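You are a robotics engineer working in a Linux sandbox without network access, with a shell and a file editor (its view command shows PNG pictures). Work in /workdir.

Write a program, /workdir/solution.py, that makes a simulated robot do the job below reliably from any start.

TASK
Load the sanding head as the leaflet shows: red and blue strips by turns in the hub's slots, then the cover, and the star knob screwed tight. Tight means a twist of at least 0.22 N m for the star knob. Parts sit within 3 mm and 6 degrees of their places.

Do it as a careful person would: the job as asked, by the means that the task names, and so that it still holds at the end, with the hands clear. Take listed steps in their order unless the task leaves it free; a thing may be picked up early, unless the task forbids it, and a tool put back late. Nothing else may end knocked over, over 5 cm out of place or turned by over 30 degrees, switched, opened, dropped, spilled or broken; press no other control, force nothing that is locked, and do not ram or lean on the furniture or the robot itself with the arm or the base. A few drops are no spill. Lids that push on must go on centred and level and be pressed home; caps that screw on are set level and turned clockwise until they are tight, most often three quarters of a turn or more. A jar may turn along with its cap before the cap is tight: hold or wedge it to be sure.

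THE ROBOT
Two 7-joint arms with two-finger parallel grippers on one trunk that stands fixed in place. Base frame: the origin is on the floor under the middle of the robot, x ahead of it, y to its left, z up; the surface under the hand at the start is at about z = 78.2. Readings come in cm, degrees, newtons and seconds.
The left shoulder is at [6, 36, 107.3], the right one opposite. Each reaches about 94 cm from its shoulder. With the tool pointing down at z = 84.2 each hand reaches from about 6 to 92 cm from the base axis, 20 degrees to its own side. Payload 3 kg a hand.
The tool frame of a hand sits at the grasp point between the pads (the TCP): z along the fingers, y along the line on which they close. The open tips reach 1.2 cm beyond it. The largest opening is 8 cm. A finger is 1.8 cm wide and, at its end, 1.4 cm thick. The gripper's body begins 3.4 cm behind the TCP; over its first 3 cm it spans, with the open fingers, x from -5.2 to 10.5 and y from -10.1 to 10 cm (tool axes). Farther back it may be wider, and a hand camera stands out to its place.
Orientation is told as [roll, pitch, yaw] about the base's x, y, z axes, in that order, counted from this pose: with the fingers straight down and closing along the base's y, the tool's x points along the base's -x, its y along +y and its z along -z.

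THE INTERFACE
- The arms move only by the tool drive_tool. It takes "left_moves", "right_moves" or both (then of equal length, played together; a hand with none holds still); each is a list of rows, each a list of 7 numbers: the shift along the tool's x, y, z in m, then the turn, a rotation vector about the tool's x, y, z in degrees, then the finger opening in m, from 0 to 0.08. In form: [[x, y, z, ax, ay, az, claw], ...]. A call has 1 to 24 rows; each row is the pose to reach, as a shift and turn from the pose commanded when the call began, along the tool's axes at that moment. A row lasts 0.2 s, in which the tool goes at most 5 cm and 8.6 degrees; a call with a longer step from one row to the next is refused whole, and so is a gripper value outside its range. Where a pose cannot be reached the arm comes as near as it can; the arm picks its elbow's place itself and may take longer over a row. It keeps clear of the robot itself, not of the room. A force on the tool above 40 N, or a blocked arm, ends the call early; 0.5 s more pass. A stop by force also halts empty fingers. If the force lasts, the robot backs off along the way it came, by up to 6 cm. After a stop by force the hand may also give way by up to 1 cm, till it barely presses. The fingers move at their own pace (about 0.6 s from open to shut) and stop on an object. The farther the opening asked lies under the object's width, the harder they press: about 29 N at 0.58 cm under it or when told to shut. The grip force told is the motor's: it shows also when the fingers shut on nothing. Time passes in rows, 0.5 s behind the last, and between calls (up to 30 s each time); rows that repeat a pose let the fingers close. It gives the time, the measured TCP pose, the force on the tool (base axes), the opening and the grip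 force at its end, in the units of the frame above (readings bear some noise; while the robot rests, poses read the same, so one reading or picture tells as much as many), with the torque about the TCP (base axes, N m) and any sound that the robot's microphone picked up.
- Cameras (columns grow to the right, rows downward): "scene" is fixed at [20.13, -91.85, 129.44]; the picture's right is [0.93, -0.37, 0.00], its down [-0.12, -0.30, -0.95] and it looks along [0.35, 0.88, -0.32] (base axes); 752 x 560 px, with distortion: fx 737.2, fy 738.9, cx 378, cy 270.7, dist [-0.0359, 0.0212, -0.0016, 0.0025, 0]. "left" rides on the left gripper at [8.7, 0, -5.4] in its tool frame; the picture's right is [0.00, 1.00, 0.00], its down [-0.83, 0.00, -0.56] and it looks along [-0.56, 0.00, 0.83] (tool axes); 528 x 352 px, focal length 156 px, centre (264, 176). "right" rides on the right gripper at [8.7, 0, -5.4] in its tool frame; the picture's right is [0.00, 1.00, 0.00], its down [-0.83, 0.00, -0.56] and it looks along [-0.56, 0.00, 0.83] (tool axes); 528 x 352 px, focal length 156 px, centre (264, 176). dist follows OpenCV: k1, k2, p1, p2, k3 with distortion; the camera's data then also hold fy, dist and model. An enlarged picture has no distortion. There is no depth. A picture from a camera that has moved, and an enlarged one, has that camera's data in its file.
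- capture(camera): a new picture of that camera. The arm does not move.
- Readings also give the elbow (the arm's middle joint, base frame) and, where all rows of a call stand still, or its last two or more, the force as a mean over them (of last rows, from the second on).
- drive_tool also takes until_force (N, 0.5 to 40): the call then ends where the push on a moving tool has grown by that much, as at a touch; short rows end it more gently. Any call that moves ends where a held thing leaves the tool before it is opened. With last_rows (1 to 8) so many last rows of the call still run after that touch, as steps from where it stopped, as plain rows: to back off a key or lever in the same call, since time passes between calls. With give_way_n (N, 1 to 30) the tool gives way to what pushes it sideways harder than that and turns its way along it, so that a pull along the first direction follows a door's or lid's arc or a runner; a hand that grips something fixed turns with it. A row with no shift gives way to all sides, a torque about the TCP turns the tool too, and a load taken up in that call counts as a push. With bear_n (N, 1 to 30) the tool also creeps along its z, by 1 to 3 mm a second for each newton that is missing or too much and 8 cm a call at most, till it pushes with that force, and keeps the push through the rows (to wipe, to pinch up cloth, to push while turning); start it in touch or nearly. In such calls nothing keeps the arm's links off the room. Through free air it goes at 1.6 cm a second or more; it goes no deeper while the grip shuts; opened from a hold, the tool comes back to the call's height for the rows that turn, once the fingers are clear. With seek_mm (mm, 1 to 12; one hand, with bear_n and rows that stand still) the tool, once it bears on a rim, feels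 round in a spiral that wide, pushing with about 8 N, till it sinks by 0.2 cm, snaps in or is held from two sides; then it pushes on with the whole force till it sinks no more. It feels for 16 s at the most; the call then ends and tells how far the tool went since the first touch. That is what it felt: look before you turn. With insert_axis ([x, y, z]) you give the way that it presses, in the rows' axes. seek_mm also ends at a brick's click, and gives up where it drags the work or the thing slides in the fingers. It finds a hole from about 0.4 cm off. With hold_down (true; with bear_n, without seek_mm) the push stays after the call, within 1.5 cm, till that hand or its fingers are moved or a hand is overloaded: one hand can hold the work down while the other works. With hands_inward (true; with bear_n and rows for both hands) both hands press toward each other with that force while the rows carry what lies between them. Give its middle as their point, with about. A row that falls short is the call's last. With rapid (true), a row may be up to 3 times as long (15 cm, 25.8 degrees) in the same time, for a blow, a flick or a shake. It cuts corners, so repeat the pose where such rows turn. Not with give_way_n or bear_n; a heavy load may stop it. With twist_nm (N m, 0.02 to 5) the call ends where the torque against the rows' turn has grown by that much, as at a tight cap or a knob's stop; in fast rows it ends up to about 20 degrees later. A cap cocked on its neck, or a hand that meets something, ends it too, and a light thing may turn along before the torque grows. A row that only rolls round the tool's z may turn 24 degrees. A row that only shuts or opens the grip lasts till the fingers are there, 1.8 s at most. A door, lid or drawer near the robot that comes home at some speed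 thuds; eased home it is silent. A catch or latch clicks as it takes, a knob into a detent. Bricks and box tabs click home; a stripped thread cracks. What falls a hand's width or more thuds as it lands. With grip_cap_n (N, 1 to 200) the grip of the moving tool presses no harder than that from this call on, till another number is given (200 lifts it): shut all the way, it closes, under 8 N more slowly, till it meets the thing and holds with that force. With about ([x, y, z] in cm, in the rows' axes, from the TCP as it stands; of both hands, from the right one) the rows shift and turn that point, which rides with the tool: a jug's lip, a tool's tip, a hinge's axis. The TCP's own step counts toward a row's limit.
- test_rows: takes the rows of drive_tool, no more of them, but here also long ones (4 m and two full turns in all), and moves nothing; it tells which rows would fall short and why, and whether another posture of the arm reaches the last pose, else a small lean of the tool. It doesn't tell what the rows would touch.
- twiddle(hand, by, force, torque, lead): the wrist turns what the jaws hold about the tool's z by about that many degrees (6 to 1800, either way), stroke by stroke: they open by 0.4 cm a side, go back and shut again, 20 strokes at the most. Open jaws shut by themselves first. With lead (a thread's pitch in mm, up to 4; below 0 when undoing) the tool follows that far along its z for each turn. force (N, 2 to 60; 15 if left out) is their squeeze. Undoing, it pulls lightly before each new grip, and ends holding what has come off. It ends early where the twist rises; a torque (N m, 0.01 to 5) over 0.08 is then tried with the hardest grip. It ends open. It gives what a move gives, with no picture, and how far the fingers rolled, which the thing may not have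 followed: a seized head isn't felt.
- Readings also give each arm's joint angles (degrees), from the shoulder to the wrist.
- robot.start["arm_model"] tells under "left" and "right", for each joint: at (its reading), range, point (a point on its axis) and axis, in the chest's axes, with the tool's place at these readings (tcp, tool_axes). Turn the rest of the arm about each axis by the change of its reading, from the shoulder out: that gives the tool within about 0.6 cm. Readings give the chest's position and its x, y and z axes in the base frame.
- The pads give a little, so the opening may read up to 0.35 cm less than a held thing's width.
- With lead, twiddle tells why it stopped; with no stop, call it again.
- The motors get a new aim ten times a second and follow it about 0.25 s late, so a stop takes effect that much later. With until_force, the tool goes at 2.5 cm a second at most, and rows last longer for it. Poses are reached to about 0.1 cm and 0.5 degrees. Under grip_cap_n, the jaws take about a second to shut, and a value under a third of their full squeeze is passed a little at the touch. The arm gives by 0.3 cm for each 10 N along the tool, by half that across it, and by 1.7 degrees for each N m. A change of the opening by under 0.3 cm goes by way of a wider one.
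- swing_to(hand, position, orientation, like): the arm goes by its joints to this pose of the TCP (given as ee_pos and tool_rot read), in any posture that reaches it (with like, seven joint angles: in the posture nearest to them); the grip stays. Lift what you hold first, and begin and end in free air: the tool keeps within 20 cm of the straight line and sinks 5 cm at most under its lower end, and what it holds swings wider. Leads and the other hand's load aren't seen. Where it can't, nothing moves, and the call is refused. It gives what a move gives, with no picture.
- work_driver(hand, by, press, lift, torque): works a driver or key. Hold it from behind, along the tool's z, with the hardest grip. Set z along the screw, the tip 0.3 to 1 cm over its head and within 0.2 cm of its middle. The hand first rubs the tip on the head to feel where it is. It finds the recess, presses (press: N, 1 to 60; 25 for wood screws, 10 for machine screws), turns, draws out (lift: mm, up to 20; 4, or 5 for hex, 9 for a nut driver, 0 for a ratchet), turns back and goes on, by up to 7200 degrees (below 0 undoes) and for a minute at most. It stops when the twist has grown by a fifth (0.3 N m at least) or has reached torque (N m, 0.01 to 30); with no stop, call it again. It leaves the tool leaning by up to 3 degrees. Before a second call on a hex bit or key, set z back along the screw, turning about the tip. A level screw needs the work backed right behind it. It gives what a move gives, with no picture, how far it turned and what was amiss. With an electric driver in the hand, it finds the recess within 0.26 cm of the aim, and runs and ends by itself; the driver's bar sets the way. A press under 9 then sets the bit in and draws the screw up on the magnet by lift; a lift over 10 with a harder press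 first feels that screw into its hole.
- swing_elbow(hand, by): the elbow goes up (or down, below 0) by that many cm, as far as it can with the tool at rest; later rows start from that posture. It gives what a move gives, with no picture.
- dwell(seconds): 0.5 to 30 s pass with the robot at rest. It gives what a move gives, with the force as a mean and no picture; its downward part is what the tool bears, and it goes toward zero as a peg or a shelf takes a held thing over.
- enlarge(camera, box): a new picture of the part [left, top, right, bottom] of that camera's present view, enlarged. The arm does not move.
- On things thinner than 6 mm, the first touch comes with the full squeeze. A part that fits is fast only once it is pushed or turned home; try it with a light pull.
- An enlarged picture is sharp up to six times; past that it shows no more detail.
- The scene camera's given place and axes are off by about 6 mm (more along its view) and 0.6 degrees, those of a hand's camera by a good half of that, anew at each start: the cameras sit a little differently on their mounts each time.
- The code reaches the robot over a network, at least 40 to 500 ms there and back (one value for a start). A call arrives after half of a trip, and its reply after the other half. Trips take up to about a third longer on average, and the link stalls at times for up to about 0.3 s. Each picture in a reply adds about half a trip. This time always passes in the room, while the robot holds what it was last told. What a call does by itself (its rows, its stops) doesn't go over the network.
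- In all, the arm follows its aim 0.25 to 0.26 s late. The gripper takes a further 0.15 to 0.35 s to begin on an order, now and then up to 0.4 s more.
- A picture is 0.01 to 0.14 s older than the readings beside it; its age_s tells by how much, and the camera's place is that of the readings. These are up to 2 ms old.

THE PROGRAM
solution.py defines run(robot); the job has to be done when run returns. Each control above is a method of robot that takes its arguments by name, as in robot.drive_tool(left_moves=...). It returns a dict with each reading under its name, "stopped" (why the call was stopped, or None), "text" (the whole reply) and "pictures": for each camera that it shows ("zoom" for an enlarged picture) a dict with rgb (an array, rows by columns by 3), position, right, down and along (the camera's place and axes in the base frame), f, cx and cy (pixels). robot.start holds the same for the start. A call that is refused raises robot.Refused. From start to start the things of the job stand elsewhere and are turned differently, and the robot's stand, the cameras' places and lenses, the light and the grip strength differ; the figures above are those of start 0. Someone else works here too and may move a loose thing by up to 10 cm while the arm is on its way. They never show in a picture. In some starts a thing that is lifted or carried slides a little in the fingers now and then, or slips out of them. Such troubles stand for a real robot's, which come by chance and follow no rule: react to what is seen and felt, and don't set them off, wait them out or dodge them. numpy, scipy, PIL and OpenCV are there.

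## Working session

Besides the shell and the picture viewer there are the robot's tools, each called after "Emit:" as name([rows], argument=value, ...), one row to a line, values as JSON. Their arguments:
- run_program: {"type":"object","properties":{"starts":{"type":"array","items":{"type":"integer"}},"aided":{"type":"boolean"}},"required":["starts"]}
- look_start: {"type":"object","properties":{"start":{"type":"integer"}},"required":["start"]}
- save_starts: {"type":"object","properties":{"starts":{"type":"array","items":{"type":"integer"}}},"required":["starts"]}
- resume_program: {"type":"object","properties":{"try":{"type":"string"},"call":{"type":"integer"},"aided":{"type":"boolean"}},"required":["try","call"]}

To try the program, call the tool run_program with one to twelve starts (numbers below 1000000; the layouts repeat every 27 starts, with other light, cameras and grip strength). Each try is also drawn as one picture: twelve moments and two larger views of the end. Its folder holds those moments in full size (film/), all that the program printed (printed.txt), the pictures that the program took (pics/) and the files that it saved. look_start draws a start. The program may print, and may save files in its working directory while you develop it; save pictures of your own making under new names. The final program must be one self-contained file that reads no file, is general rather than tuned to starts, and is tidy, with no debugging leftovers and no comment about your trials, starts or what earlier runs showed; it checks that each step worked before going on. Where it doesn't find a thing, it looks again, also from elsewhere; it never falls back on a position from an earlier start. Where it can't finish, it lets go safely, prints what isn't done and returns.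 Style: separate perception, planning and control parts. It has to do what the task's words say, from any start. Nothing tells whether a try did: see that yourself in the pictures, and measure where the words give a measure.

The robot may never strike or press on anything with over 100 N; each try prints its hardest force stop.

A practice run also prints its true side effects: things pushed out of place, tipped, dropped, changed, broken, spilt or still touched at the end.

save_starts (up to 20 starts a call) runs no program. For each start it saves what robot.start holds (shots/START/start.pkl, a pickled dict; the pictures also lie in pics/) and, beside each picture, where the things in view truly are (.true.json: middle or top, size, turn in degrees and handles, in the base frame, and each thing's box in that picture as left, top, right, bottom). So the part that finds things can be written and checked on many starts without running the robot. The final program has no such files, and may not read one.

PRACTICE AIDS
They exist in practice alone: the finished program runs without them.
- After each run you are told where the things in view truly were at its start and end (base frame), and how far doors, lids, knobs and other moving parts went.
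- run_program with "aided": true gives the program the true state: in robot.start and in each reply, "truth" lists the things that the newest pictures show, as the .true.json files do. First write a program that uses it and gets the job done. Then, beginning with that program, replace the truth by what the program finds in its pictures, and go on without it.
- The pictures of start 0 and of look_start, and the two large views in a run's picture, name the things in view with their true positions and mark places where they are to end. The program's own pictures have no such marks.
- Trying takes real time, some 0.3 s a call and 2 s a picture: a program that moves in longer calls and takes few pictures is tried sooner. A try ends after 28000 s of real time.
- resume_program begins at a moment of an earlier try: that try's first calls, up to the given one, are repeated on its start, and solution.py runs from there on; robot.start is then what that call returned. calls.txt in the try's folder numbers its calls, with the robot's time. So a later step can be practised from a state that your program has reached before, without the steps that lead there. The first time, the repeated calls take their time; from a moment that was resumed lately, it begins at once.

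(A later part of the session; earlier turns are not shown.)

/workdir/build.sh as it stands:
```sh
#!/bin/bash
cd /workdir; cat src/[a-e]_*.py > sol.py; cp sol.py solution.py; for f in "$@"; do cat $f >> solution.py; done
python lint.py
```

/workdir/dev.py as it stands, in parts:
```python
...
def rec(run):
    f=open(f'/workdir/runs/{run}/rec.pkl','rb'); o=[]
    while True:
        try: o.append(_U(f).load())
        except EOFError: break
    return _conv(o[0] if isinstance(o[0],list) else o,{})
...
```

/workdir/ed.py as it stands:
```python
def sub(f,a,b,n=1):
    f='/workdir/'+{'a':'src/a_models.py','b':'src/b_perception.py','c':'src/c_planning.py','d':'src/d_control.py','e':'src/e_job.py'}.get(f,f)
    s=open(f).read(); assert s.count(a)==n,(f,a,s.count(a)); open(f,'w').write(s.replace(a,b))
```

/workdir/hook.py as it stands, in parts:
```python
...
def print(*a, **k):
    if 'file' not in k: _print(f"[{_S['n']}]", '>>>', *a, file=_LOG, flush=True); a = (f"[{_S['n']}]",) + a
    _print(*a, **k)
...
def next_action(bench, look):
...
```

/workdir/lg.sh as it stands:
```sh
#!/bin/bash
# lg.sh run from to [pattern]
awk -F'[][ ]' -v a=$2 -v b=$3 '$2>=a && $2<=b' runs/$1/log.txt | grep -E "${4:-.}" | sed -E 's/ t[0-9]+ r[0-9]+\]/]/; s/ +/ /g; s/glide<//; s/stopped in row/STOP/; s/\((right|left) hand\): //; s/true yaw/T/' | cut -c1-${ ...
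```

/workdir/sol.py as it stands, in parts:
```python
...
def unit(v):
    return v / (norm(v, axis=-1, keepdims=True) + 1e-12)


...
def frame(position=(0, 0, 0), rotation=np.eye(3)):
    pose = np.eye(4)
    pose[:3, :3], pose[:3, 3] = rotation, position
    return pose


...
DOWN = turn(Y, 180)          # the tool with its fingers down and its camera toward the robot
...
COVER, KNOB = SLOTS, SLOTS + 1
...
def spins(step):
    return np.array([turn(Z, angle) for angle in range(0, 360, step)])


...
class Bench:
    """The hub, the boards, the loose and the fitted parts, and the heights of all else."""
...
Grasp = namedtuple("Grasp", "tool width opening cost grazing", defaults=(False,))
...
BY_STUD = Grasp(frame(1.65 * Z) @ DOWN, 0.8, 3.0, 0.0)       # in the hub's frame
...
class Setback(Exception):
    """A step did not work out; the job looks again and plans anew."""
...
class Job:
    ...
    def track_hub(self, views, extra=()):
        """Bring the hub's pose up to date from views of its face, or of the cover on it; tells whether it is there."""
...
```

```bash
cd /workdir && python - <<'E'
from ed import sub
sub('c','''BY_STUD = Grasp(frame(1.65 * Z) @ DOWN, 0.8, 3.0, 0.0)       # in the hub's frame
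''','''BY_STUD, BY_STUD_END = (Grasp(frame(height * Z) @ DOWN, 0.8, 3.0, 0.0) for height in (1.65, 2.85))   # in the hub's frame
''')
sub('c','''    elif COVER not in bench.fitted:
        handles, grasp = bench.hub.pose @ spins(15), BY_STUD
    else:
        return None
''','''    else:
        handles, grasp = bench.hub.pose @ spins(15), BY_STUD_END if COVER in bench.fitted else BY_STUD
''')
sub('c','costs += 3.0 * alike','costs += 5.0 * alike')
sub('e','''        if not self.track_hub([view], [arm.held]):
            raise Setback("the hub is not where it was")
''','''        if view.overlooks(hub.position) and not self.track_hub([view], [arm.held]):
            raise Setback("the hub is not where it was")
''')
sub('b','''    def pixels_per_cm(self, point):''','''    def overlooks(self, point):
        """Whether the camera is high enough above a level face at this point to measure it."""
        return unit(self.eye - point)[2] > math.sin(math.radians(18))

    def pixels_per_cm(self, point):''')
E
cat resume.py; python resume.py 029_start78 116; cat res.py | cut -c1-200 | head -30; ./build.sh hook.py res.py
```

```text
# resume.py run planrecord -> res.py (append after hook.py)
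from dev import *
import sys,zlib,base64
R=rec(sys.argv[1]); r=R[int(sys.argv[2])]; assert r[0]=='plan'; b=r[3]
st=dict(middle=b.get('middle',b['hub'].position).tolist(),hub=b['hub'].pose.tolist(),boards=[([k for k,v in BOARDS.items() if v is t.shape][0],t.pose.tolist()) for t in b['boards']],loose=[(int(t.look),t.pose.tolist()) for t in b['loose']],pockets=[p.tolist() for p in b['pockets']],fitted={int(k):v.tolist() for k,v in b['fitted'].items()},clutter=base64.b64encode(zlib.compress(b['clutter'].heights.tobytes())).decode(),mount={k:v.tolist() for k,v in r[5].items()})
open('res.py','w').write(f'''
_ST={st!r}
def _restore(self):
    b=self.bench; A=np.array; import zlib,base64
    b.hub=Thing(HUB,A(_ST['hub']),METAL); b.boards=[Thing(BOARDS[k],A(p)) for k,p in _ST['boards']]; b.loose=[part(k,A(p)) for k,p in _ST['loose']]
    b.middle=A(_ST['middle']); b.pockets=[A(p) for p in _ST['pockets']]; b.fitted={{k:A(v) for k,v in _ST['fitted'].items()}}
    b.clutter=Relief(np.frombuffer(zlib.decompress(base64.b64decode(_ST['clutter'])),np.float32).reshape(Relief().heights.shape).copy())
    for s,m in _ST['mount'].items(): self.arms[s].mount_error=A(m)
Job.find_hub=_restore; Job.survey=lambda self:None
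_ri=_Robot.__init__
def _rinit(s,r):
    _ri(s,r); s.start=dict(r.dwell(seconds=0.5)); s.start['pictures']={{c:r.capture(camera=c)['pictures'][c] for c in SIDES}}; _S['n']={r[2]}+3
_Robot.__init__=_rinit
''')
print('call',r[2])
call 342

_ST={'middle': [72.48674243605824, 0.06294246327248802, 86.8], 'hub': [[-0.0004678591826324241, 0.9999998905538865, 0.0, 72.63660778748697], [-0.9999998905538865, -0.0004678591826324241, 0.0, -0.04278
def _restore(self):
    b=self.bench; A=np.array; import zlib,base64
    b.hub=Thing(HUB,A(_ST['hub']),METAL); b.boards=[Thing(BOARDS[k],A(p)) for k,p in _ST['boards']]; b.loose=[part(k,A(p)) for k,p in _ST['loose']]
    b.middle=A(_ST['middle']); b.pockets=[A(p) for p in _ST['pockets']]; b.fitted={k:A(v) for k,v in _ST['fitted'].items()}
    b.clutter=Relief(np.frombuffer(zlib.decompress(base64.b64decode(_ST['clutter'])),np.float32).reshape(Relief().heights.shape).copy())
    for s,m in _ST['mount'].items(): self.arms[s].mount_error=A(m)
Job.find_hub=_restore; Job.survey=lambda self:None
_ri=_Robot.__init__
def _rinit(s,r):
    _ri(s,r); s.start=dict(r.dwell(seconds=0.5)); s.start['pictures']={c:r.capture(camera=c)['pictures'][c] for c in SIDES}; _S['n']=342+3
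_Robot.__init__=_rinit
long:1154
```

```bash
cd /workdir && python - <<'E'
from ed import sub
sub('c','''BY_STUD, BY_STUD_END = (Grasp(frame(height * Z) @ DOWN, 0.8, 3.0, 0.0) for height in (1.65, 2.85))   # in the hub's frame
''','''BY_STUD = Grasp(frame(1.65 * Z) @ DOWN, 0.8, 3.0, 0.0)       # in the hub's frame
BY_STUD_END = BY_STUD._replace(tool=frame(2.85 * Z) @ DOWN)  # above the cover
''')
E
./build.sh hook.py res.py; cat > t12.py <<'E'
from dev import *
import sys
R=rec(sys.argv[1]); r=R[int(sys.argv[2])]; b=Bench(); b.__dict__.update(r[3]); t=time.time(); a=next_action(b,r[4]); print(type(a).__name__, a and a.side, getattr(a,'shift',None), time.time()-t)
E
python t12.py 029_start78 116
```

```text
Carry right [-15.15   0.11   0.  ] 4.231450319290161
```

Emit:
resume_program(try="029_start78", call=342, aided=true)

```text
start 78: the program ran to its end; ended at 1275 s after 158 calls; force stops 0; side effects: none; picture: runs/030_start78/film.png
truly, at the start (base frame, cm): red sanding strip middle [67.1, 15.2, 81.6], turned -88.0 degrees; blue sanding strip middle [71.7, 15.4, 81.6], turned -88.0 degrees; red sanding strip middle [80.9, 15.8, 81.6], turned -88.0 degrees; blue sanding strip middle [76.3, 15.6, 81.6], turned -88.0 degrees; red sanding strip middle [68.6, -16.5, 81.6], turned -104.0 degrees; blue sanding strip middle [85.5, 16.0, 81.6], turned -88.0 degrees; red sanding strip middle [73.1, -17.6, 81.6], turned -104.0 degrees; blue sanding strip middle [64.1, -15.4, 81.6], turned -104.0 degrees; red sanding strip middle [77.6, -18.7, 81.6], turned -104.0 degrees; blue sanding strip middle [82.0, -19.7, 81.6], turned -104.0 degrees; hub cover middle [76.1, 29.7, 79.9], turned -88.0 degrees; star knob middle [65.2, -29.3,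 80.4], turned 145.0 degrees; parts board middle [76.1, 20.1, 79.3], turned -88.0 degrees; rough wooden holder middle [68.5, 42.0, 81.4], turned -160.0 degrees; rough wooden holder middle [77.0, 44.0, 81.4], turned -162.0 degrees; parts board middle [72.0, -21.9, 79.3], turned -104.0 degrees
truly, at the end (base frame, cm): red sanding strip middle [67.5, -1.7, 84.2], turned -162.0 degrees; blue sanding strip middle [67.6, 1.6, 84.2], turned 162.0 degrees; red sanding strip middle [75.7, 4.2, 84.2], turned 54.0 degrees; blue sanding strip middle [77.6, 1.5, 84.2], turned 18.0 degrees; red sanding strip middle [69.5, 4.2, 84.2], turned 126.0 degrees; blue sanding strip middle [72.6, 5.2, 84.2], turned 90.0 degrees; red sanding strip middle [72.6, -5.4, 84.2], turned -90.0 degrees; blue sanding strip middle [69.4, -4.4, 84.2], turned -126.0 degrees; red sanding strip middle [77.6, -1.7, 84.2], turned -18.0 degrees; blue sanding strip middle [75.7, -4.4, 84.2], turned -54.0 degrees; hub cover middle [72.6, 0.0, 87.6], turned -164.0 degrees; star knob middle [72.6, -0.1, 89.7], turned -110.0 degrees; rough wooden holder middle [68.5, 42.0, 81.4], turned -160.0 degrees; speed dial middle [73.9, -46.8, 80.7], turned to 90.0 degrees (shut 0.0, open 180.0); rough wooden holder middle [75.0, 59.0, 81.4], turned -110.0 degrees; rough wooden holder middle [77.0, 44.0, 81.4], turned -162.0 degrees
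truly, parts that move: grinder switch slides from 0 (shut) to 12 (open) mm: -0 at the start, -0 to -0 on the way, -0 at the end; sanding pad turns from 0 (shut) to 360 (open) degrees: -0 at the start, -0 to -0 on the way, -0 at the end; speed dial turns from 0 (shut) to 180 (open) degrees: 90 at the start, 90 to 90 on the way, 90 at the end
[500] Done: all parts are home, and the star knob is tightened to 0.65 N m.
[500] calls 500 robot s 1274.7 real s 1604 cpu 83 MB 162
```

```bash
cd /workdir && W=200 ./lg.sh 030_start78 0 2000 'PLAN|>>>|carry'
```

```text
[357] PLAN #13 CARRY right [-15.15 0.13 0. ] 0.0 4s ['star [84.36 0.59 79.74] yaw 135.5 tilt 58.6']
[360] travel<carry r 24 [72.53, -0.16, 104.14] e w 3.04 F [-0.7, 1.2, -0.6] M [0.02, 0.01, 0.01] q7 -39 elb 124 
[361] travel<carry r 4 [72.66, -0.02, 94.14] e w 3.04 F [-0.4, -0.9, -0.4] M [-0.01, 0.01, -0.01] q7 -37 elb 122 
[362] feel<close_on<carry r 14 [72.68, 0.01, 89.63] e w 3.04 F [-0.7, 0.2, 0.1] M [0.03, -0.04, 0.0] q7 -37 elb 121 
[363] open_to<close_on<carry r 1 [72.53, 0.06, 89.62] e w 0.72 F [-4.3, -0.3, -0.3] M [-0.01, 0.04, -0.05] q7 -37 elb 121 
[364] carry<carry r 9 [72.78, -0.03, 91.85] e w 0.73 F [0.5, 0.2, -20.9] M [0.02, -0.02, 0.03] q7 -37 elb 122 
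[365] carry<carry r 21 [57.29, 0.2, 90.81] e w 0.73 F [-0.4, -0.4, -20.3] M [-0.02, -0.02, -0.02] q7 -27 elb 131 
[366] feel<carry<carry r 12 [57.4, 0.26, 89.63] e w 0.73 F [-0.1, -0.5, -17.0] M [0.06, 0.01, 0.05] q7 -26 elb 131 STOP 12 the force on the t 
[367] open_to<let_go<carry r 1 [57.37, 0.24, 89.41] e w 3.0 F [0.2, -0.4, 0.1] M [-0.01, 0.0, 0.01] q7 -26 elb 131 
[374] PLAN #26 right w4.0 c1.0 star [84.36 0.59 79.74] yaw 135.5 tilt 58.6 -> star [ 52.49 -16. 79.73] yaw 41.7 tilt 59.0 lean 31/31 spare 1.3/29.3 roll 8/-83 2s
[386] PLAN #29 right w4.0 c1.0 star [ 52.49 -16. 79.73] yaw 41.7 tilt 59.0 -> 11 lean 14/45 spare 26.8/23.9 roll 0/-66 1s
[479] travel<carry l 24 [57.37, 0.33, 94.99] e w 6.01 F [0.0, 0.2, 0.1] M [0.03, 0.04, -0.01] q7 -5 elb 133 
[480] feel<close_on<carry l 14 [57.37, 0.22, 90.53] e w 6.01 F [-0.3, -0.2, -0.6] M [-0.02, 0.01, 0.02] q7 -3 elb 132 
[481] open_to<close_on<carry l 1 [57.36, 0.22, 90.53] e w 3.49 F [-0.4, 1.4, 0.7] M [-0.3, -0.23, 0.13] q7 -3 elb 132 
[482] carry<carry l 9 [57.35, 0.23, 92.73] e w 3.49 F [0.5, -0.2, -20.8] M [0.0, -0.01, -0.01] q7 -4 elb 132 
[483] carry<carry l 20 [72.47, -0.13, 91.78] e w 3.49 F [0.7, 0.9, -20.1] M [0.04, 0.02, 0.0] q7 -12 elb 122 
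[484] feel<carry<carry l 13 [72.54, -0.05, 90.51] e w 3.49 F [0.9, -1.3, -16.6] M [0.04, -0.12, -0.08] q7 -12 elb 121 STOP 13 the force on the to 
[485] open_to<let_go<carry l 1 [72.52, -0.04, 90.37] e w 5.96 F [-0.6, 0.3, 0.1] M [-0.03, -0.01, 0.03] q7 -12 elb 121 
[500] >>> Done: all parts are home, and the star knob is tightened to 0.65 N m.
[500] >>> calls 500 robot s 1274.7 real s 1604 cpu 83 MB 162
```

View /workdir/runs/030_start78/film.png

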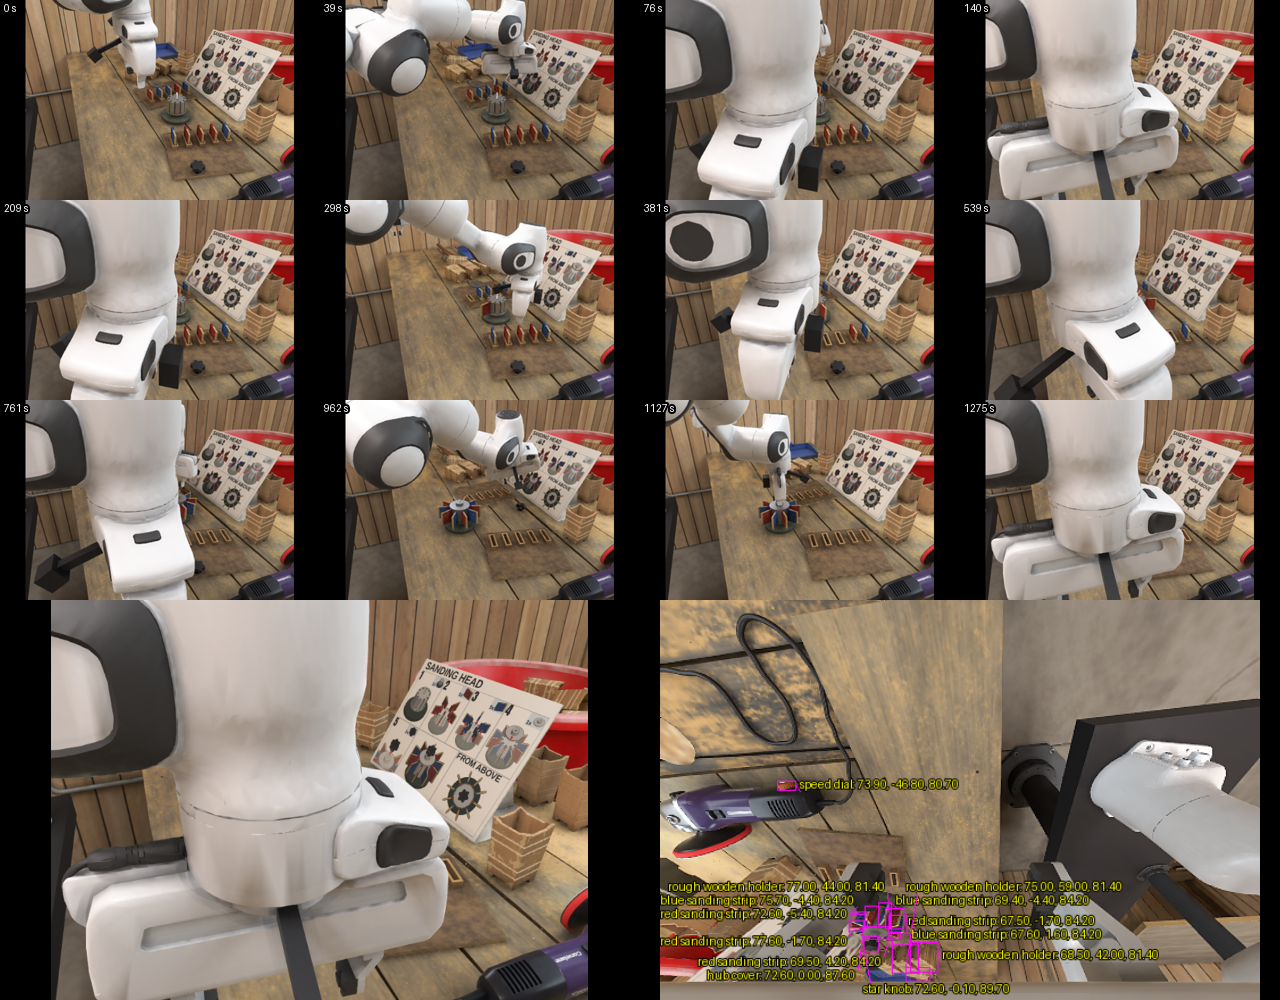

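```bash
cd /workdir && python resume.py 029_start76 72; cat >> res.py <<'E'
STAGES = STAGES[:1]
E
./build.sh hook.py res.py
```

```text
call 223
```

Emit:
resume_program(try="029_start76", call=223, aided=true)

```text
start 76: the program ran to its end; ended at 655 s after 54 calls; force stops 0; side effects: none; picture: runs/031_start76/film.png
truly, at the start (base frame, cm): red sanding strip middle [58.9, 10.5, 81.6], turned -85.0 degrees; blue sanding strip middle [63.5, 10.9, 81.6], turned -85.0 degrees; red sanding strip middle [72.7, 11.6, 81.6], turned -85.0 degrees; blue sanding strip middle [68.1, 11.2, 81.6], turned -85.0 degrees; red sanding strip middle [63.2, -19.8, 81.6], turned -87.0 degrees; blue sanding strip middle [77.3, 12.0, 81.6], turned -85.0 degrees; red sanding strip middle [67.8, -19.6, 81.6], turned -87.0 degrees; blue sanding strip middle [58.6, -20.1, 81.6], turned -87.0 degrees; red sanding strip middle [72.4, -19.4, 81.6], turned -87.0 degrees; blue sanding strip middle [77.0, -19.2, 81.6], turned -87.0 degrees; hub cover middle [63.8, 20.7, 79.9], turned 108.0 degrees; star knob middle [63.7, -39.6, 79.5], turned -97.0 degrees; parts board middle [67.7, 15.7, 79.3], turned -85.0 degrees; rough wooden holder middle [63.5, 37.0, 81.4], turned -160.0 degrees; rough wooden holder middle [72.0, 39.0, 81.4], turned -162.0 degrees; parts board middle [68.0, -24.1, 79.3], turned -87.0 degrees
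truly, at the end (base frame, cm): red sanding strip middle [64.4, -0.7, 84.2], turned 126.0 degrees; blue sanding strip middle [62.4, -3.3, 84.3], turned 162.0 degrees; red sanding strip middle [70.6, -0.7, 84.2], turned 54.0 degrees; blue sanding strip middle [72.5, -3.4, 84.2], turned 18.0 degrees; red sanding strip middle [62.5, -6.6, 84.2], turned -162.0 degrees; blue sanding strip middle [67.5, 0.3, 84.2], turned 90.0 degrees; red sanding strip middle [67.5, -10.3, 84.2], turned -90.0 degrees; blue sanding strip middle [64.4, -9.3, 84.2], turned -126.0 degrees; red sanding strip middle [72.5, -6.7, 84.2], turned -18.0 degrees; blue sanding strip middle [70.7, -9.3, 84.2], turned -53.0 degrees; hub cover middle [63.7, 20.7, 79.9], turned 108.0 degrees; star knob middle [63.7, -39.6, 79.5], turned -97.0 degrees; rough wooden holder middle [63.5, 37.0, 81.4], turned -160.0 degrees; speed dial middle [68.9, -51.8, 80.7], turned to 90.0 degrees (shut 0.0, open 180.0); rough wooden holder middle [70.0, 54.0, 81.4], turned -110.0 degrees; hand brush middle [67.0, 73.0, 82.1], turned -82.0 degrees
truly, parts that move: speed dial turns from 0 (shut) to 180 (open) degrees: 90 at the start, 90 to 90 on the way, 90 at the end; grinder switch slides from 0 (shut) to 12 (open) mm: -0 at the start, -0 to -0 on the way, -0 at the end
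[277] Not done: cover, star knob.
[277] calls 277 robot s 655.3 real s 754 cpu 30 MB 149
```

```bash
cd /workdir && ./build.sh hook.py
```

```text
(no output)
```

Emit:
run_program(starts=[100,101,102,103,104,105,106,107])

```text
start 100: the program ran to its end; ended at 816 s after 342 calls; force stops 0; side effects: none; picture: runs/032_start100/film.png
truly, at the start (base frame, cm): red sanding strip middle [68.1, 15.2, 81.6], turned -85.0 degrees; blue sanding strip middle [72.7, 15.6, 81.6], turned -85.0 degrees; red sanding strip middle [81.9, 16.4, 81.6], turned -85.0 degrees; blue sanding strip middle [77.3, 16.0, 81.6], turned -85.0 degrees; red sanding strip middle [66.8, -15.3, 81.6], turned -89.0 degrees; blue sanding strip middle [86.5, 16.8, 81.6], turned -85.0 degrees; red sanding strip middle [71.4, -15.2, 81.6], turned -89.0 degrees; blue sanding strip middle [62.2, -15.4, 81.6], turned -89.0 degrees; red sanding strip middle [76.0, -15.1, 81.6], turned -89.0 degrees; blue sanding strip middle [80.6, -15.0, 81.6], turned -89.0 degrees; hub cover middle [75.1, 28.7, 79.9], turned -153.0 degrees; star knob middle [74.4, -27.3, 80.4], turned -99.0 degrees; rough wooden holder middle [68.5, 42.0, 81.4], turned -160.0 degrees; rough wooden holder middle [77.0, 44.0, 81.4], turned -162.0 degrees; parts board middle [76.9, 20.5, 79.3], turned -85.0 degrees; parts board middle [71.5, -19.7, 79.3], turned -89.0 degrees
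truly, at the end (base frame, cm): red sanding strip middle [75.6, 4.4, 84.2], turned 53.0 degrees; blue sanding strip middle [67.4, 1.8, 84.2], turned 161.0 degrees; red sanding strip middle [77.5, -1.6, 84.2], turned -19.0 degrees; blue sanding strip middle [77.5, 1.7, 84.2], turned 17.0 degrees; red sanding strip middle [67.4, -1.5, 84.2], turned -163.0 degrees; blue sanding strip middle [72.5, 5.4, 84.2], turned 89.0 degrees; red sanding strip middle [69.4, 4.4, 84.2], turned 125.0 degrees; blue sanding strip middle [69.3, -4.1, 84.2], turned -127.0 degrees; red sanding strip middle [72.4, -5.2, 84.2], turned -91.0 degrees; blue sanding strip middle [75.5, -4.2, 84.2], turned -55.0 degrees; hub cover middle [72.5, 0.1, 87.6], turned -168.0 degrees; star knob middle [72.4, 0.1, 89.7], turned -126.0 degrees; rough wooden holder middle [68.5, 42.0, 81.4], turned -160.0 degrees; speed dial middle [73.9, -46.8, 80.7], turned to 90.0 degrees (shut 0.0, open 180.0); rough wooden holder middle [75.0, 59.0, 81.4], turned -110.0 degrees; rough wooden holder middle [77.0, 44.0, 81.4], turned -162.0 degrees
truly, parts that move: speed dial turns from 0 (shut) to 180 (open) degrees: 90 at the start, 90 to 90 on the way, 90 at the end; grinder switch slides from 0 (shut) to 12 (open) mm: -0 at the start, -0 to -0 on the way, -0 at the end
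[342] Done: all parts are home, and the star knob is tightened to 0.71 N m.
[342] calls 342 robot s 816.3 real s 1097 cpu 78 MB 308

start 101: the program ran to its end; ended at 913 s after 357 calls; force stops 0; side effects: none; picture: runs/032_start101/film.png
truly, at the start (base frame, cm): red sanding strip middle [66.7, 10.4, 81.6], turned -88.0 degrees; blue sanding strip middle [71.3, 10.5, 81.6], turned -88.0 degrees; red sanding strip middle [80.5, 10.8, 81.6], turned -88.0 degrees; blue sanding strip middle [75.9, 10.7, 81.6], turned -88.0 degrees; red sanding strip middle [69.9, -22.4, 81.6], turned -92.0 degrees; blue sanding strip middle [85.1, 11.0, 81.6], turned -88.0 degrees; red sanding strip middle [74.5, -22.6, 81.6], turned -92.0 degrees; blue sanding strip middle [65.3, -22.2, 81.6], turned -92.0 degrees; red sanding strip middle [79.1, -22.8, 81.6], turned -92.0 degrees; blue sanding strip middle [83.7, -23.0, 81.6], turned -92.0 degrees; hub cover middle [78.5, 21.5, 79.9], turned -15.0 degrees; star knob middle [69.7, -34.8, 80.4], turned 75.0 degrees; parts board middle [75.7, 15.2, 79.3], turned -88.0 degrees; parts board middle [74.3, -27.1, 79.3], turned -92.0 degrees; rough wooden holder middle [68.5, 37.0, 81.4], turned -160.0 degrees; slotted hub middle [72.5, -5.0, 83.8], turned -90.0 degrees
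truly, at the end (base frame, cm): red sanding strip middle [69.4, -0.7, 84.2], turned 126.0 degrees; blue sanding strip middle [67.5, -3.3, 84.2], turned 162.0 degrees; red sanding strip middle [75.7, -0.7, 84.2], turned 54.0 degrees; blue sanding strip middle [77.6, -3.4, 84.2], turned 18.0 degrees; red sanding strip middle [67.5, -6.6, 84.2], turned -162.0 degrees; blue sanding strip middle [72.5, 0.3, 84.2], turned 90.0 degrees; red sanding strip middle [72.5, -10.3, 84.2], turned -90.0 degrees; blue sanding strip middle [75.6, -9.3, 84.2], turned -54.0 degrees; red sanding strip middle [77.5, -6.7, 84.2], turned -18.0 degrees; blue sanding strip middle [69.4, -9.3, 84.2], turned -126.0 degrees; hub cover middle [72.5, -5.0, 87.6], turned -15.0 degrees; star knob middle [72.5, -5.0, 89.7], turned 43.0 degrees; rough wooden holder middle [68.5, 37.0, 81.4], turned -160.0 degrees; speed dial middle [73.9, -51.8, 80.7], turned to 90.0 degrees (shut 0.0, open 180.0); rough wooden holder middle [75.0, 54.0, 81.4], turned -110.0 degrees; rough wooden holder middle [77.0, 39.0, 81.4], turned -162.0 degrees
truly, parts that move: speed dial turns from 0 (shut) to 180 (open) degrees: 90 at the start, 90 to 90 on the way, 90 at the end; grinder switch slides from 0 (shut) to 12 (open) mm: -0 at the start, -0 to -0 on the way, -0 at the end
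[357] Done: all parts are home, and the star knob is tightened to 0.62 N m.
[357] calls 357 robot s 913.3 real s 1170 cpu 84 MB 314

start 102: the program ran to its end; ended at 911 s after 361 calls; force stops 0; side effects: none; picture: runs/032_start102/film.png
truly, at the start (base frame, cm): red sanding strip middle [69.5, 13.6, 81.6], turned -89.0 degrees; blue sanding strip middle [74.1, 13.7, 81.6], turned -89.0 degrees; red sanding strip middle [83.3, 13.8, 81.6], turned -89.0 degrees; blue sanding strip middle [78.7, 13.8, 81.6], turned -89.0 degrees; red sanding strip middle [71.8, -20.2, 81.6], turned -87.0 degrees; blue sanding strip middle [87.9, 13.9, 81.6], turned -89.0 degrees; red sanding strip middle [76.4, -20.0, 81.6], turned -87.0 degrees; blue sanding strip middle [67.2, -20.4, 81.6], turned -87.0 degrees; red sanding strip middle [81.0, -19.8, 81.6], turned -87.0 degrees; blue sanding strip middle [85.6, -19.6, 81.6], turned -87.0 degrees; hub cover middle [76.1, 25.6, 79.9], turned -134.0 degrees; star knob middle [79.2, -27.4, 80.4], turned -31.0 degrees; parts board middle [78.7, 18.3, 79.3], turned -89.0 degrees; rough wooden holder middle [73.5, 42.0, 81.4], turned -160.0 degrees
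truly, at the end (base frame, cm): red sanding strip middle [80.6, 4.2, 84.2], turned 54.0 degrees; blue sanding strip middle [77.5, 5.3, 84.2], turned 90.0 degrees; red sanding strip middle [82.5, -1.7, 84.2], turned -18.0 degrees; blue sanding strip middle [82.5, 1.6, 84.2], turned 18.0 degrees; red sanding strip middle [72.4, -1.7, 84.2], turned -162.0 degrees; blue sanding strip middle [72.4, 1.6, 84.2], turned 162.0 degrees; red sanding strip middle [74.3, 4.2, 84.2], turned 126.0 degrees; blue sanding strip middle [74.3, -4.3, 84.2], turned -126.0 degrees; red sanding strip middle [77.4, -5.3, 84.2], turned -90.0 degrees; blue sanding strip middle [80.5, -4.3, 84.2], turned -54.0 degrees; hub cover middle [77.4, -0.1, 87.6], turned -119.0 degrees; star knob middle [77.4, 0.0, 89.7], turned -65.0 degrees; rough wooden holder middle [73.5, 42.0, 81.4], turned -160.0 degrees; speed dial middle [78.9, -46.8, 80.7], turned to 90.0 degrees (shut 0.0, open 180.0)
truly, parts that move: grinder switch slides from 0 (shut) to 12 (open) mm: -0 at the start, -0 to -0 on the way, -0 at the end; speed dial turns from 0 (shut) to 180 (open) degrees: 90 at the start, 90 to 90 on the way, 90 at the end
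[233] Setback: the star knob is not where it was.
[335] Setback: the right arm fell short by 1.6 cm and 2 degrees.
[361] Done: all parts are home, and the star knob is tightened to 0.61 N m.
[361] calls 361 robot s 910.6 real s 1198 cpu 79 MB 316

start 103: the program ran to its end; ended at 893 s after 330 calls; force stops 0; side effects: none; picture: runs/032_start103/film.png
truly, at the start (base frame, cm): red sanding strip middle [58.9, 10.5, 81.6], turned -85.0 degrees; blue sanding strip middle [63.5, 10.9, 81.6], turned -85.0 degrees; red sanding strip middle [72.7, 11.7, 81.6], turned -85.0 degrees; blue sanding strip middle [68.1, 11.3, 81.6], turned -85.0 degrees; red sanding strip middle [63.2, -19.8, 81.6], turned -87.0 degrees; blue sanding strip middle [77.2, 12.0, 81.6], turned -85.0 degrees; red sanding strip middle [67.8, -19.6, 81.6], turned -87.0 degrees; blue sanding strip middle [58.6, -20.1, 81.6], turned -87.0 degrees; red sanding strip middle [72.4, -19.4, 81.6], turned -87.0 degrees; blue sanding strip middle [77.0, -19.2, 81.6], turned -87.0 degrees; hub cover middle [63.8, 20.7, 79.9], turned 108.0 degrees; star knob middle [63.7, -39.6, 79.5], turned -97.0 degrees; parts board middle [67.7, 15.7, 79.3], turned -85.0 degrees; slotted hub middle [67.5, -5.0, 83.8], turned -90.0 degrees; rough wooden holder middle [63.5, 37.0, 81.4], turned -160.0 degrees; parts board middle [68.0, -24.1, 79.3], turned -87.0 degrees
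truly, at the end (base frame, cm): red sanding strip middle [64.5, -0.6, 84.2], turned 125.0 degrees; blue sanding strip middle [62.5, -3.2, 84.2], turned 161.0 degrees; red sanding strip middle [70.7, -0.7, 84.2], turned 53.0 degrees; blue sanding strip middle [72.6, -3.4, 84.2], turned 17.0 degrees; red sanding strip middle [62.4, -6.5, 84.2], turned -163.0 degrees; blue sanding strip middle [67.6, 0.3, 84.2], turned 89.0 degrees; red sanding strip middle [67.4, -10.3, 84.2], turned -91.0 degrees; blue sanding strip middle [64.3, -9.2, 84.2], turned -127.0 degrees; red sanding strip middle [72.5, -6.7, 84.2], turned -19.0 degrees; blue sanding strip middle [70.5, -9.3, 84.2], turned -55.0 degrees; hub cover middle [67.5, -5.0, 87.6], turned 102.0 degrees; star knob middle [67.5, -5.0, 89.7], turned -144.0 degrees; rough wooden holder middle [63.5, 37.0, 81.4], turned -160.0 degrees; speed dial middle [68.9, -51.8, 80.7], turned to 90.0 degrees (shut 0.0, open 180.0); rough wooden holder middle [70.0, 54.0, 81.4], turned -110.0 degrees; hand brush middle [67.0, 73.0, 82.1], turned -82.0 degrees
truly, parts that move: speed dial turns from 0 (shut) to 180 (open) degrees: 90 at the start, 90 to 90 on the way, 90 at the end; grinder switch slides from 0 (shut) to 12 (open) mm: -0 at the start, -0 to -0 on the way, -0 at the end
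[330] Done: all parts are home, and the star knob is tightened to 0.72 N m.
[330] calls 330 robot s 893.0 real s 1155 cpu 80 MB 302

start 104: the program ran to its end; ended at 919 s after 327 calls; force stops 0; side effects: none; picture: runs/032_start104/film.png
truly, at the start (base frame, cm): red sanding strip middle [64.4, 6.5, 81.6], turned -85.0 degrees; blue sanding strip middle [68.9, 6.9, 81.6], turned -85.0 degrees; red sanding strip middle [78.1, 7.7, 81.6], turned -85.0 degrees; blue sanding strip middle [73.5, 7.3, 81.6], turned -85.0 degrees; red sanding strip middle [69.9, -25.5, 81.6], turned -90.0 degrees; blue sanding strip middle [82.7, 8.2, 81.6], turned -85.0 degrees; red sanding strip middle [74.5, -25.5, 81.6], turned -90.0 degrees; blue sanding strip middle [65.3, -25.5, 81.6], turned -90.0 degrees; red sanding strip middle [79.1, -25.5, 81.6], turned -90.0 degrees; blue sanding strip middle [83.7, -25.5, 81.6], turned -90.0 degrees; hub cover middle [73.3, 18.1, 79.9], turned -37.0 degrees; star knob middle [69.4, -44.4, 79.5], turned 168.0 degrees; rough wooden holder middle [68.5, 32.0, 81.4], turned -160.0 degrees; parts board middle [73.1, 11.8, 79.3], turned -85.0 degrees; rough wooden holder middle [77.0, 34.0, 81.4], turned -162.0 degrees; slotted hub middle [72.5, -10.0, 83.8], turned -90.0 degrees
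truly, at the end (base frame, cm): red sanding strip middle [69.7, -5.9, 84.2], turned 122.0 degrees; blue sanding strip middle [77.7, -9.1, 84.2], turned 14.0 degrees; red sanding strip middle [67.4, -11.6, 84.2], turned -166.0 degrees; blue sanding strip middle [67.6, -8.4, 84.2], turned 158.0 degrees; red sanding strip middle [72.2, -15.7, 84.2], turned -94.0 degrees; blue sanding strip middle [69.1, -14.4, 84.2], turned -130.0 degrees; red sanding strip middle [77.4, -12.3, 84.2], turned -22.0 degrees; blue sanding strip middle [75.4, -14.9, 84.2], turned -58.0 degrees; red sanding strip middle [75.9, -6.3, 84.2], turned 50.0 degrees; blue sanding strip middle [72.9, -5.1, 84.2], turned 86.0 degrees; hub cover middle [72.6, -10.3, 87.6], turned -113.0 degrees; star knob middle [72.5, -10.4, 89.7], turned 171.0 degrees; rough wooden holder middle [68.5, 32.0, 81.4], turned -160.0 degrees; rough wooden holder middle [75.0, 49.0, 81.4], turned -110.0 degrees; rough wooden holder middle [77.0, 34.0, 81.4], turned -162.0 degrees
truly, parts that move: grinder switch slides from 0 (shut) to 12 (open) mm: -0 at the start, -0 to -0 on the way, -0 at the end; speed dial turns from 0 (shut) to 180 (open) degrees: 90 at the start, 90 to 90 on the way, 90 at the end; sanding pad turns from 0 (shut) to 360 (open) degrees: -0 at the start, -0 to -0 on the way, -0 at the end
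[327] Done: all parts are home, and the star knob is tightened to 0.65 N m.
[327] calls 327 robot s 919.1 real s 1200 cpu 79 MB 310

start 105: the program ran to its end; ended at 1074 s after 441 calls; force stops 0; side effects: none; picture: runs/032_start105/film.png
truly, at the start (base frame, cm): red sanding strip middle [67.1, 15.2, 81.6], turned -88.0 degrees; blue sanding strip middle [71.7, 15.4, 81.6], turned -88.0 degrees; red sanding strip middle [80.9, 15.8, 81.6], turned -88.0 degrees; blue sanding strip middle [76.3, 15.6, 81.6], turned -88.0 degrees; red sanding strip middle [68.6, -16.5, 81.6], turned -104.0 degrees; blue sanding strip middle [85.5, 16.0, 81.6], turned -88.0 degrees; red sanding strip middle [73.1, -17.6, 81.6], turned -104.0 degrees; blue sanding strip middle [64.1, -15.4, 81.6], turned -104.0 degrees; red sanding strip middle [77.6, -18.7, 81.6], turned -104.0 degrees; blue sanding strip middle [82.0, -19.7, 81.6], turned -104.0 degrees; hub cover middle [76.1, 29.7, 79.9], turned -88.0 degrees; star knob middle [65.2, -29.3, 80.4], turned 145.0 degrees; parts board middle [72.0, -21.9, 79.3], turned -104.0 degrees; rough wooden holder middle [68.5, 42.0, 81.4], turned -160.0 degrees; slotted hub middle [72.5, 0.0, 83.8], turned -90.0 degrees; rough wooden holder middle [92.5, -23.1, 84.1], turned -82.0 degrees
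truly, at the end (base frame, cm): red sanding strip middle [67.5, -1.4, 84.2], turned -163.0 degrees; blue sanding strip middle [67.6, 1.8, 84.2], turned 161.0 degrees; red sanding strip middle [77.6, -1.6, 84.2], turned -19.0 degrees; blue sanding strip middle [77.6, 1.6, 84.2], turned 17.0 degrees; red sanding strip middle [69.6, 4.4, 84.2], turned 125.0 degrees; blue sanding strip middle [72.7, 5.4, 84.2], turned 89.0 degrees; red sanding strip middle [72.5, -5.2, 84.2], turned -91.0 degrees; blue sanding strip middle [69.4, -4.1, 84.2], turned -127.0 degrees; red sanding strip middle [75.8, 4.3, 84.2], turned 53.0 degrees; blue sanding strip middle [75.6, -4.2, 84.2], turned -55.0 degrees; hub cover middle [72.6, 0.2, 87.6], turned -59.0 degrees; star knob middle [72.6, 0.1, 89.7], turned 118.0 degrees; rough wooden holder middle [68.5, 42.0, 81.4], turned -160.0 degrees; speed dial middle [73.9, -46.8, 80.7], turned to 90.0 degrees (shut 0.0, open 180.0); rough wooden holder middle [75.0, 59.0, 81.4], turned -110.0 degrees; rough wooden holder middle [77.0, 44.0, 81.4], turned -162.0 degrees
truly, parts that move: speed dial turns from 0 (shut) to 180 (open) degrees: 90 at the start, 90 to 90 on the way, 90 at the end; grinder switch slides from 0 (shut) to 12 (open) mm: -0 at the start, -0 to -0 on the way, -0 at the end; sanding pad turns from 0 (shut) to 360 (open) degrees: -0 at the start, -0 to -0 on the way, -0 at the end
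[110] Setback: the red strip slipped out of the fingers.
[149] Setback: the red strip slipped out of the fingers.
[307] Setback: the cover slipped out of the fingers.
[441] Done: all parts are home, and the star knob is tightened to 0.62 N m.
[441] calls 441 robot s 1073.8 real s 1332 cpu 105 MB 310

start 106: the program ran to its end; ended at 815 s after 344 calls; force stops 0; side effects: none; picture: runs/032_start106/film.png
truly, at the start (base frame, cm): red sanding strip middle [57.7, 15.1, 81.6], turned -91.0 degrees; blue sanding strip middle [62.3, 15.0, 81.6], turned -91.0 degrees; red sanding strip middle [71.5, 14.8, 81.6], turned -91.0 degrees; blue sanding strip middle [66.9, 14.9, 81.6], turned -91.0 degrees; red sanding strip middle [63.1, -15.0, 81.6], turned -88.0 degrees; blue sanding strip middle [76.1, 14.7, 81.6], turned -91.0 degrees; red sanding strip middle [67.7, -14.8, 81.6], turned -88.0 degrees; blue sanding strip middle [58.5, -15.2, 81.6], turned -88.0 degrees; red sanding strip middle [72.2, -14.7, 81.6], turned -88.0 degrees; blue sanding strip middle [76.8, -14.5, 81.6], turned -88.0 degrees; hub cover middle [69.3, 26.5, 79.9], turned 81.0 degrees; star knob middle [65.2, -28.8, 80.4], turned 110.0 degrees; parts board middle [67.0, 19.4, 79.3], turned -91.0 degrees; parts board middle [67.8, -19.3, 79.3], turned -88.0 degrees; slotted hub middle [67.5, 0.0, 83.8], turned -90.0 degrees; rough wooden holder middle [63.5, 42.0, 81.4], turned -160.0 degrees
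truly, at the end (base frame, cm): red sanding strip middle [64.4, 4.3, 84.2], turned 126.0 degrees; blue sanding strip middle [62.5, 1.6, 84.2], turned 162.0 degrees; red sanding strip middle [70.6, 4.2, 84.2], turned 54.0 degrees; blue sanding strip middle [67.5, 5.3, 84.2], turned 90.0 degrees; red sanding strip middle [62.4, -1.7, 84.2], turned -162.0 degrees; blue sanding strip middle [72.5, 1.5, 84.2], turned 18.0 degrees; red sanding strip middle [67.5, -5.3, 84.2], turned -90.0 degrees; blue sanding strip middle [64.3, -4.3, 84.2], turned -126.0 degrees; red sanding strip middle [72.5, -1.7, 84.2], turned -18.0 degrees; blue sanding strip middle [70.6, -4.4, 84.2], turned -54.0 degrees; hub cover middle [67.4, -0.1, 87.6], turned 53.0 degrees; star knob middle [67.5, 0.0, 89.7], turned 103.0 degrees; rough wooden holder middle [63.5, 42.0, 81.4], turned -160.0 degrees; speed dial middle [68.9, -46.8, 80.7], turned to 90.0 degrees (shut 0.0, open 180.0); rough wooden holder middle [70.0, 59.0, 81.4], turned -110.0 degrees; rough wooden holder middle [72.0, 44.0, 81.4], turned -162.0 degrees
truly, parts that move: grinder switch slides from 0 (shut) to 12 (open) mm: -0 at the start, -0 to -0 on the way, -0 at the end; speed dial turns from 0 (shut) to 180 (open) degrees: 90 at the start, 90 to 90 on the way, 90 at the end
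[75] Setback: the red strip slipped out of the fingers.
[344] Done: all parts are home, and the star knob is tightened to 0.63 N m.
[344] calls 344 robot s 814.9 real s 1088 cpu 89 MB 312

start 107: the program ran to its end; ended at 872 s after 334 calls; force stops 0; side effects: none; picture: runs/032_start107/film.png
truly, at the start (base frame, cm): red sanding strip middle [58.8, 16.8, 81.6], turned -94.0 degrees; blue sanding strip middle [63.4, 16.5, 81.6], turned -94.0 degrees; red sanding strip middle [72.6, 15.9, 81.6], turned -94.0 degrees; blue sanding strip middle [68.0, 16.2, 81.6], turned -94.0 degrees; red sanding strip middle [64.9, -15.5, 81.6], turned -90.0 degrees; blue sanding strip middle [77.2, 15.6, 81.6], turned -94.0 degrees; red sanding strip middle [69.5, -15.5, 81.6], turned -90.0 degrees; blue sanding strip middle [60.3, -15.5, 81.6], turned -90.0 degrees; red sanding strip middle [74.1, -15.5, 81.6], turned -90.0 degrees; blue sanding strip middle [78.7, -15.5, 81.6], turned -90.0 degrees; hub cover middle [63.8, 27.1, 79.9], turned -54.0 degrees; star knob middle [52.6, -31.3, 79.5], turned -32.0 degrees; parts board middle [69.5, -20.0, 79.3], turned -90.0 degrees; grinder switch middle [79.8, -44.6, 85.0], slid to -0.0 (shut 0.0, open 1.2); rough wooden holder middle [87.5, -23.1, 84.1], turned -82.0 degrees; angle grinder middle [76.4, -43.7, 81.6], turned -4.0 degrees
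truly, at the end (base frame, cm): red sanding strip middle [62.4, -0.9, 84.2], turned -166.0 degrees; blue sanding strip middle [62.7, 2.3, 84.2], turned 158.0 degrees; red sanding strip middle [70.9, 4.5, 84.2], turned 50.0 degrees; blue sanding strip middle [64.2, -3.7, 84.2], turned -130.0 degrees; red sanding strip middle [64.7, 4.8, 84.2], turned 122.0 degrees; blue sanding strip middle [72.7, 1.7, 84.2], turned 14.0 degrees; red sanding strip middle [67.3, -4.9, 84.2], turned -94.0 degrees; blue sanding strip middle [70.4, -4.1, 84.2], turned -58.0 degrees; red sanding strip middle [72.5, -1.6, 84.2], turned -22.0 degrees; blue sanding strip middle [67.9, 5.7, 84.2], turned 86.0 degrees; hub cover middle [67.5, 0.4, 87.6], turned -72.0 degrees; star knob middle [67.6, 0.4, 89.7], turned 111.0 degrees; rough wooden holder middle [63.5, 42.0, 81.4], turned -160.0 degrees; speed dial middle [68.9, -46.8, 80.7], turned to 90.0 degrees (shut 0.0, open 180.0); rough wooden holder middle [70.0, 59.0, 81.4], turned -110.0 degrees; rough wooden holder middle [72.0, 44.0, 81.4], turned -162.0 degrees
truly, parts that move: grinder switch slides from 0 (shut) to 12 (open) mm: -0 at the start, -0 to -0 on the way, -0 at the end; speed dial turns from 0 (shut) to 180 (open) degrees: 90 at the start, 90 to 90 on the way, 90 at the end
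[334] Done: all parts are home, and the star knob is tightened to 0.66 N m.
[334] calls 334 robot s 871.4 real s 1132 cpu 80 MB 317
```

```bash
cd /workdir && W=170 ./lg.sh 032_start102 330 340 | grep -v check_seat; echo; W=170 ./lg.sh 032_start105 107 110;  W=170 ./lg.sh 032_start105 147 149; W=170 ./lg.sh 032_start105 305 307; W=170 ./lg.sh 032_start106 73 75; W=170 ./lg.sh 032_start105 0 1000 PLAN | grep -v ' 81\.[56]'
```

```text
[330] tighten<screw_tight r 4 [77.39, 0.05, 90.46] e w 3.52 F [-1.3, 0.1, 19.8] M [-0.32, 0.26, 0.53] q7 80 elb 114 
[331] tighten<screw_tight r 4 [77.4, 0.05, 90.46] e w 3.52 F [3.4, 1.2, 17.5] M [0.0, 0.52, 0.51] q7 84 elb 114 
[332] tighten<screw_tight r 4 [77.4, 0.06, 90.46] e w 3.53 F [3.6, -0.6, 18.6] M [-0.08, 0.14, 0.61] q7 87 elb 114 
[333] tighten<screw_tight r 4 [77.4, 0.05, 90.46] e w 3.53 F [2.6, -0.9, 20.1] M [0.01, 0.42, 0.66] q7 90 elb 114 
[334] open_to<let_go<screw_tight r 1 [77.4, 0.05, 90.47] e w 6.01 F [0.1, -0.1, 0.4] M [0.01, 0.02, -0.02] q7 90 elb 114 
[335] withdraw<let_go r 5 [77.23, -0.04, 93.43] e w 6.01 F [-0.5, 0.3, -0.1] M [0.01, -0.02, -0.02] q7 92 elb 115 
[335] >>> Setback: the right arm fell short by 1.6 cm and 2 degrees.
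[336] travel<park r 24 [45.44, -45.12, 104.22] e w 6.01 F [-0.2, 0.4, -0.6] M [-0.02, -0.03, -0.06] q7 32 elb 139 
[337] travel<park r 4 [42.22, -50.21, 104.49] e w 6.01 F [0.3, 0.5, 0.0] M [0.03, 0.02, 0.0] q7 28 elb 139 
[338] travel<screw_tight l 24 [72.19, 7.29, 104.5] e w 6.02 F [0.5, 0.7, -0.2] M [0.0, -0.03, -0.03] q7 47 elb 127 
[339] travel<screw_tight l 11 [77.48, -0.12, 93.54] e w 6.02 F [0.3, -0.5, 0.3] M [0.02, -0.01, 0.01] q7 64 elb 113 
[340] feel<screw_tight l 12 [77.5, 0.01, 91.44] e w 6.02 F [-0.5, -0.2, 0.6] M [0.0, 0.01, -0.02] q7 65 elb 113 

[107] feel<close_on<pick l 14 [81.03, 15.36, 83.21] e w 1.7 F [0.5, -0.6, -0.8] M [0.0, 0.01, 0.02] q7 -58 elb 113 
[108] open_to<close_on<pick l 1 [81.01, 15.35, 83.23] e w 0.6 F [-0.5, -0.1, 0.0] M [0.0, 0.01, 0.02] q7 -58 elb 113 
[109] rise<pick l 3 [80.98, 15.33, 85.62] e w 0.6 F [-0.6, 0.1, 0.6] M [-0.05, 0.0, 0.0] q7 -58 elb 114 
[110] travel<put l 24 [80.42, 14.13, 91.96] e w 0.0 F [-0.5, 0.1, -0.2] M [0.02, 0.0, 0.0] q7 -42 elb 118 STOP 8 the held thing left 
[110] >>> Setback: the red strip slipped out of the fingers.
[147] open_to<close_on<pick r 1 [51.23, 1.17, 79.84] e w 5.12 F [-0.7, 0.5, -1.2] M [-0.01, -0.04, -0.01] q7 -48 elb 129 
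[148] rise<pick r 4 [51.26, 1.1, 82.19] e w 5.12 F [-0.1, 0.2, -0.2] M [0.0, 0.0, -0.01] q7 -50 elb 130 
[149] travel<put r 24 [56.65, 0.25, 94.9] e w 0.0 F [-0.2, -0.5, -1.1] M [0.05, 0.08, 0.02] q7 -62 elb 135 STOP 10 the held thing lef heard: thud
[149] >>> Setback: the red strip slipped out of the fingers.
[305] open_to<close_on<pick l 1 [76.21, 29.73, 80.92] e w 2.7 F [-0.6, 0.5, -0.3] M [-0.03, 0.02, -0.02] q7 -84 elb 115 
[306] rise<pick l 4 [76.22, 29.74, 83.39] e w 2.7 F [-0.1, 0.3, -1.2] M [-0.03, -0.04, 0.01] q7 -84 elb 116 
[307] travel<put l 17 [72.61, 0.98, 92.41] e w 0.0 F [0.0, -1.3, 0.1] M [0.03, -0.02, 0.01] q7 -68 elb 117 STOP 16 the held thing left heard: thud
[307] >>> Setback: the cover slipped out of the fingers.
[73] open_to<close_on<pick r 1 [67.75, -15.19, 83.15] e w 0.61 F [-1.6, -0.7, 0.1] M [-0.03, 0.04, 0.02] q7 -52 elb 125 
[74] rise<pick r 4 [67.81, -15.19, 85.56] e w 0.61 F [-0.2, -0.3, -0.3] M [0.0, 0.01, -0.01] q7 -52 elb 126 
[75] travel<put r 9 [67.61, -5.5, 91.75] e w 0.0 F [0.1, -0.5, -0.6] M [-0.01, 0.0, -0.02] q7 -46 elb 127 STOP 9 the held thing left 
[75] >>> Setback: the red strip slipped out of the fingers.
[128] PLAN #42 left w4.8 c7.0 red [77.76 26.79 80.49] yaw 86.0 tilt 96.4 -> red [52.45 0. 78.65] yaw 45.0 tilt 90.0 lean 8/10 spare 5.6/20.6 roll 37/69 2s
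[139] PLAN #46 right w5.2 c5.0 red [52.45 0. 78.65] yaw 45.0 tilt 90.0 -> 2 lean 30/60 spare 20.2/9.1 roll -8/-75 2s
[169] PLAN #53 right w5.2 c5.0 red [50.31 0.69 78.62] yaw 52.9 tilt 90.0 -> 2 lean 30/60 spare 21.9/9.1 roll -11/-75 2s
[274] PLAN #98 none (4,)
[301] PLAN #106 left w2.8 c0.0 cove [76.16 29.72 79.91] yaw -60.4 tilt 0.1 -> 10 lean 0/0 spare 10.1/5.1 roll 10/1 0s
[325] PLAN #113 left w2.8 c0.0 cove [74.1 12.41 81.28] yaw -0.7 tilt 0.2 -> 10 lean 5/5 spare 9.5/6.9 roll 17/-43 0s
[343] PLAN #120 right w3.5 c0.0 star [ 65.1 -29.32 80.34] yaw 24.7 tilt 0.2 -> 11 lean 5/5 spare 22.5/6.8 roll 23/43 0s
```

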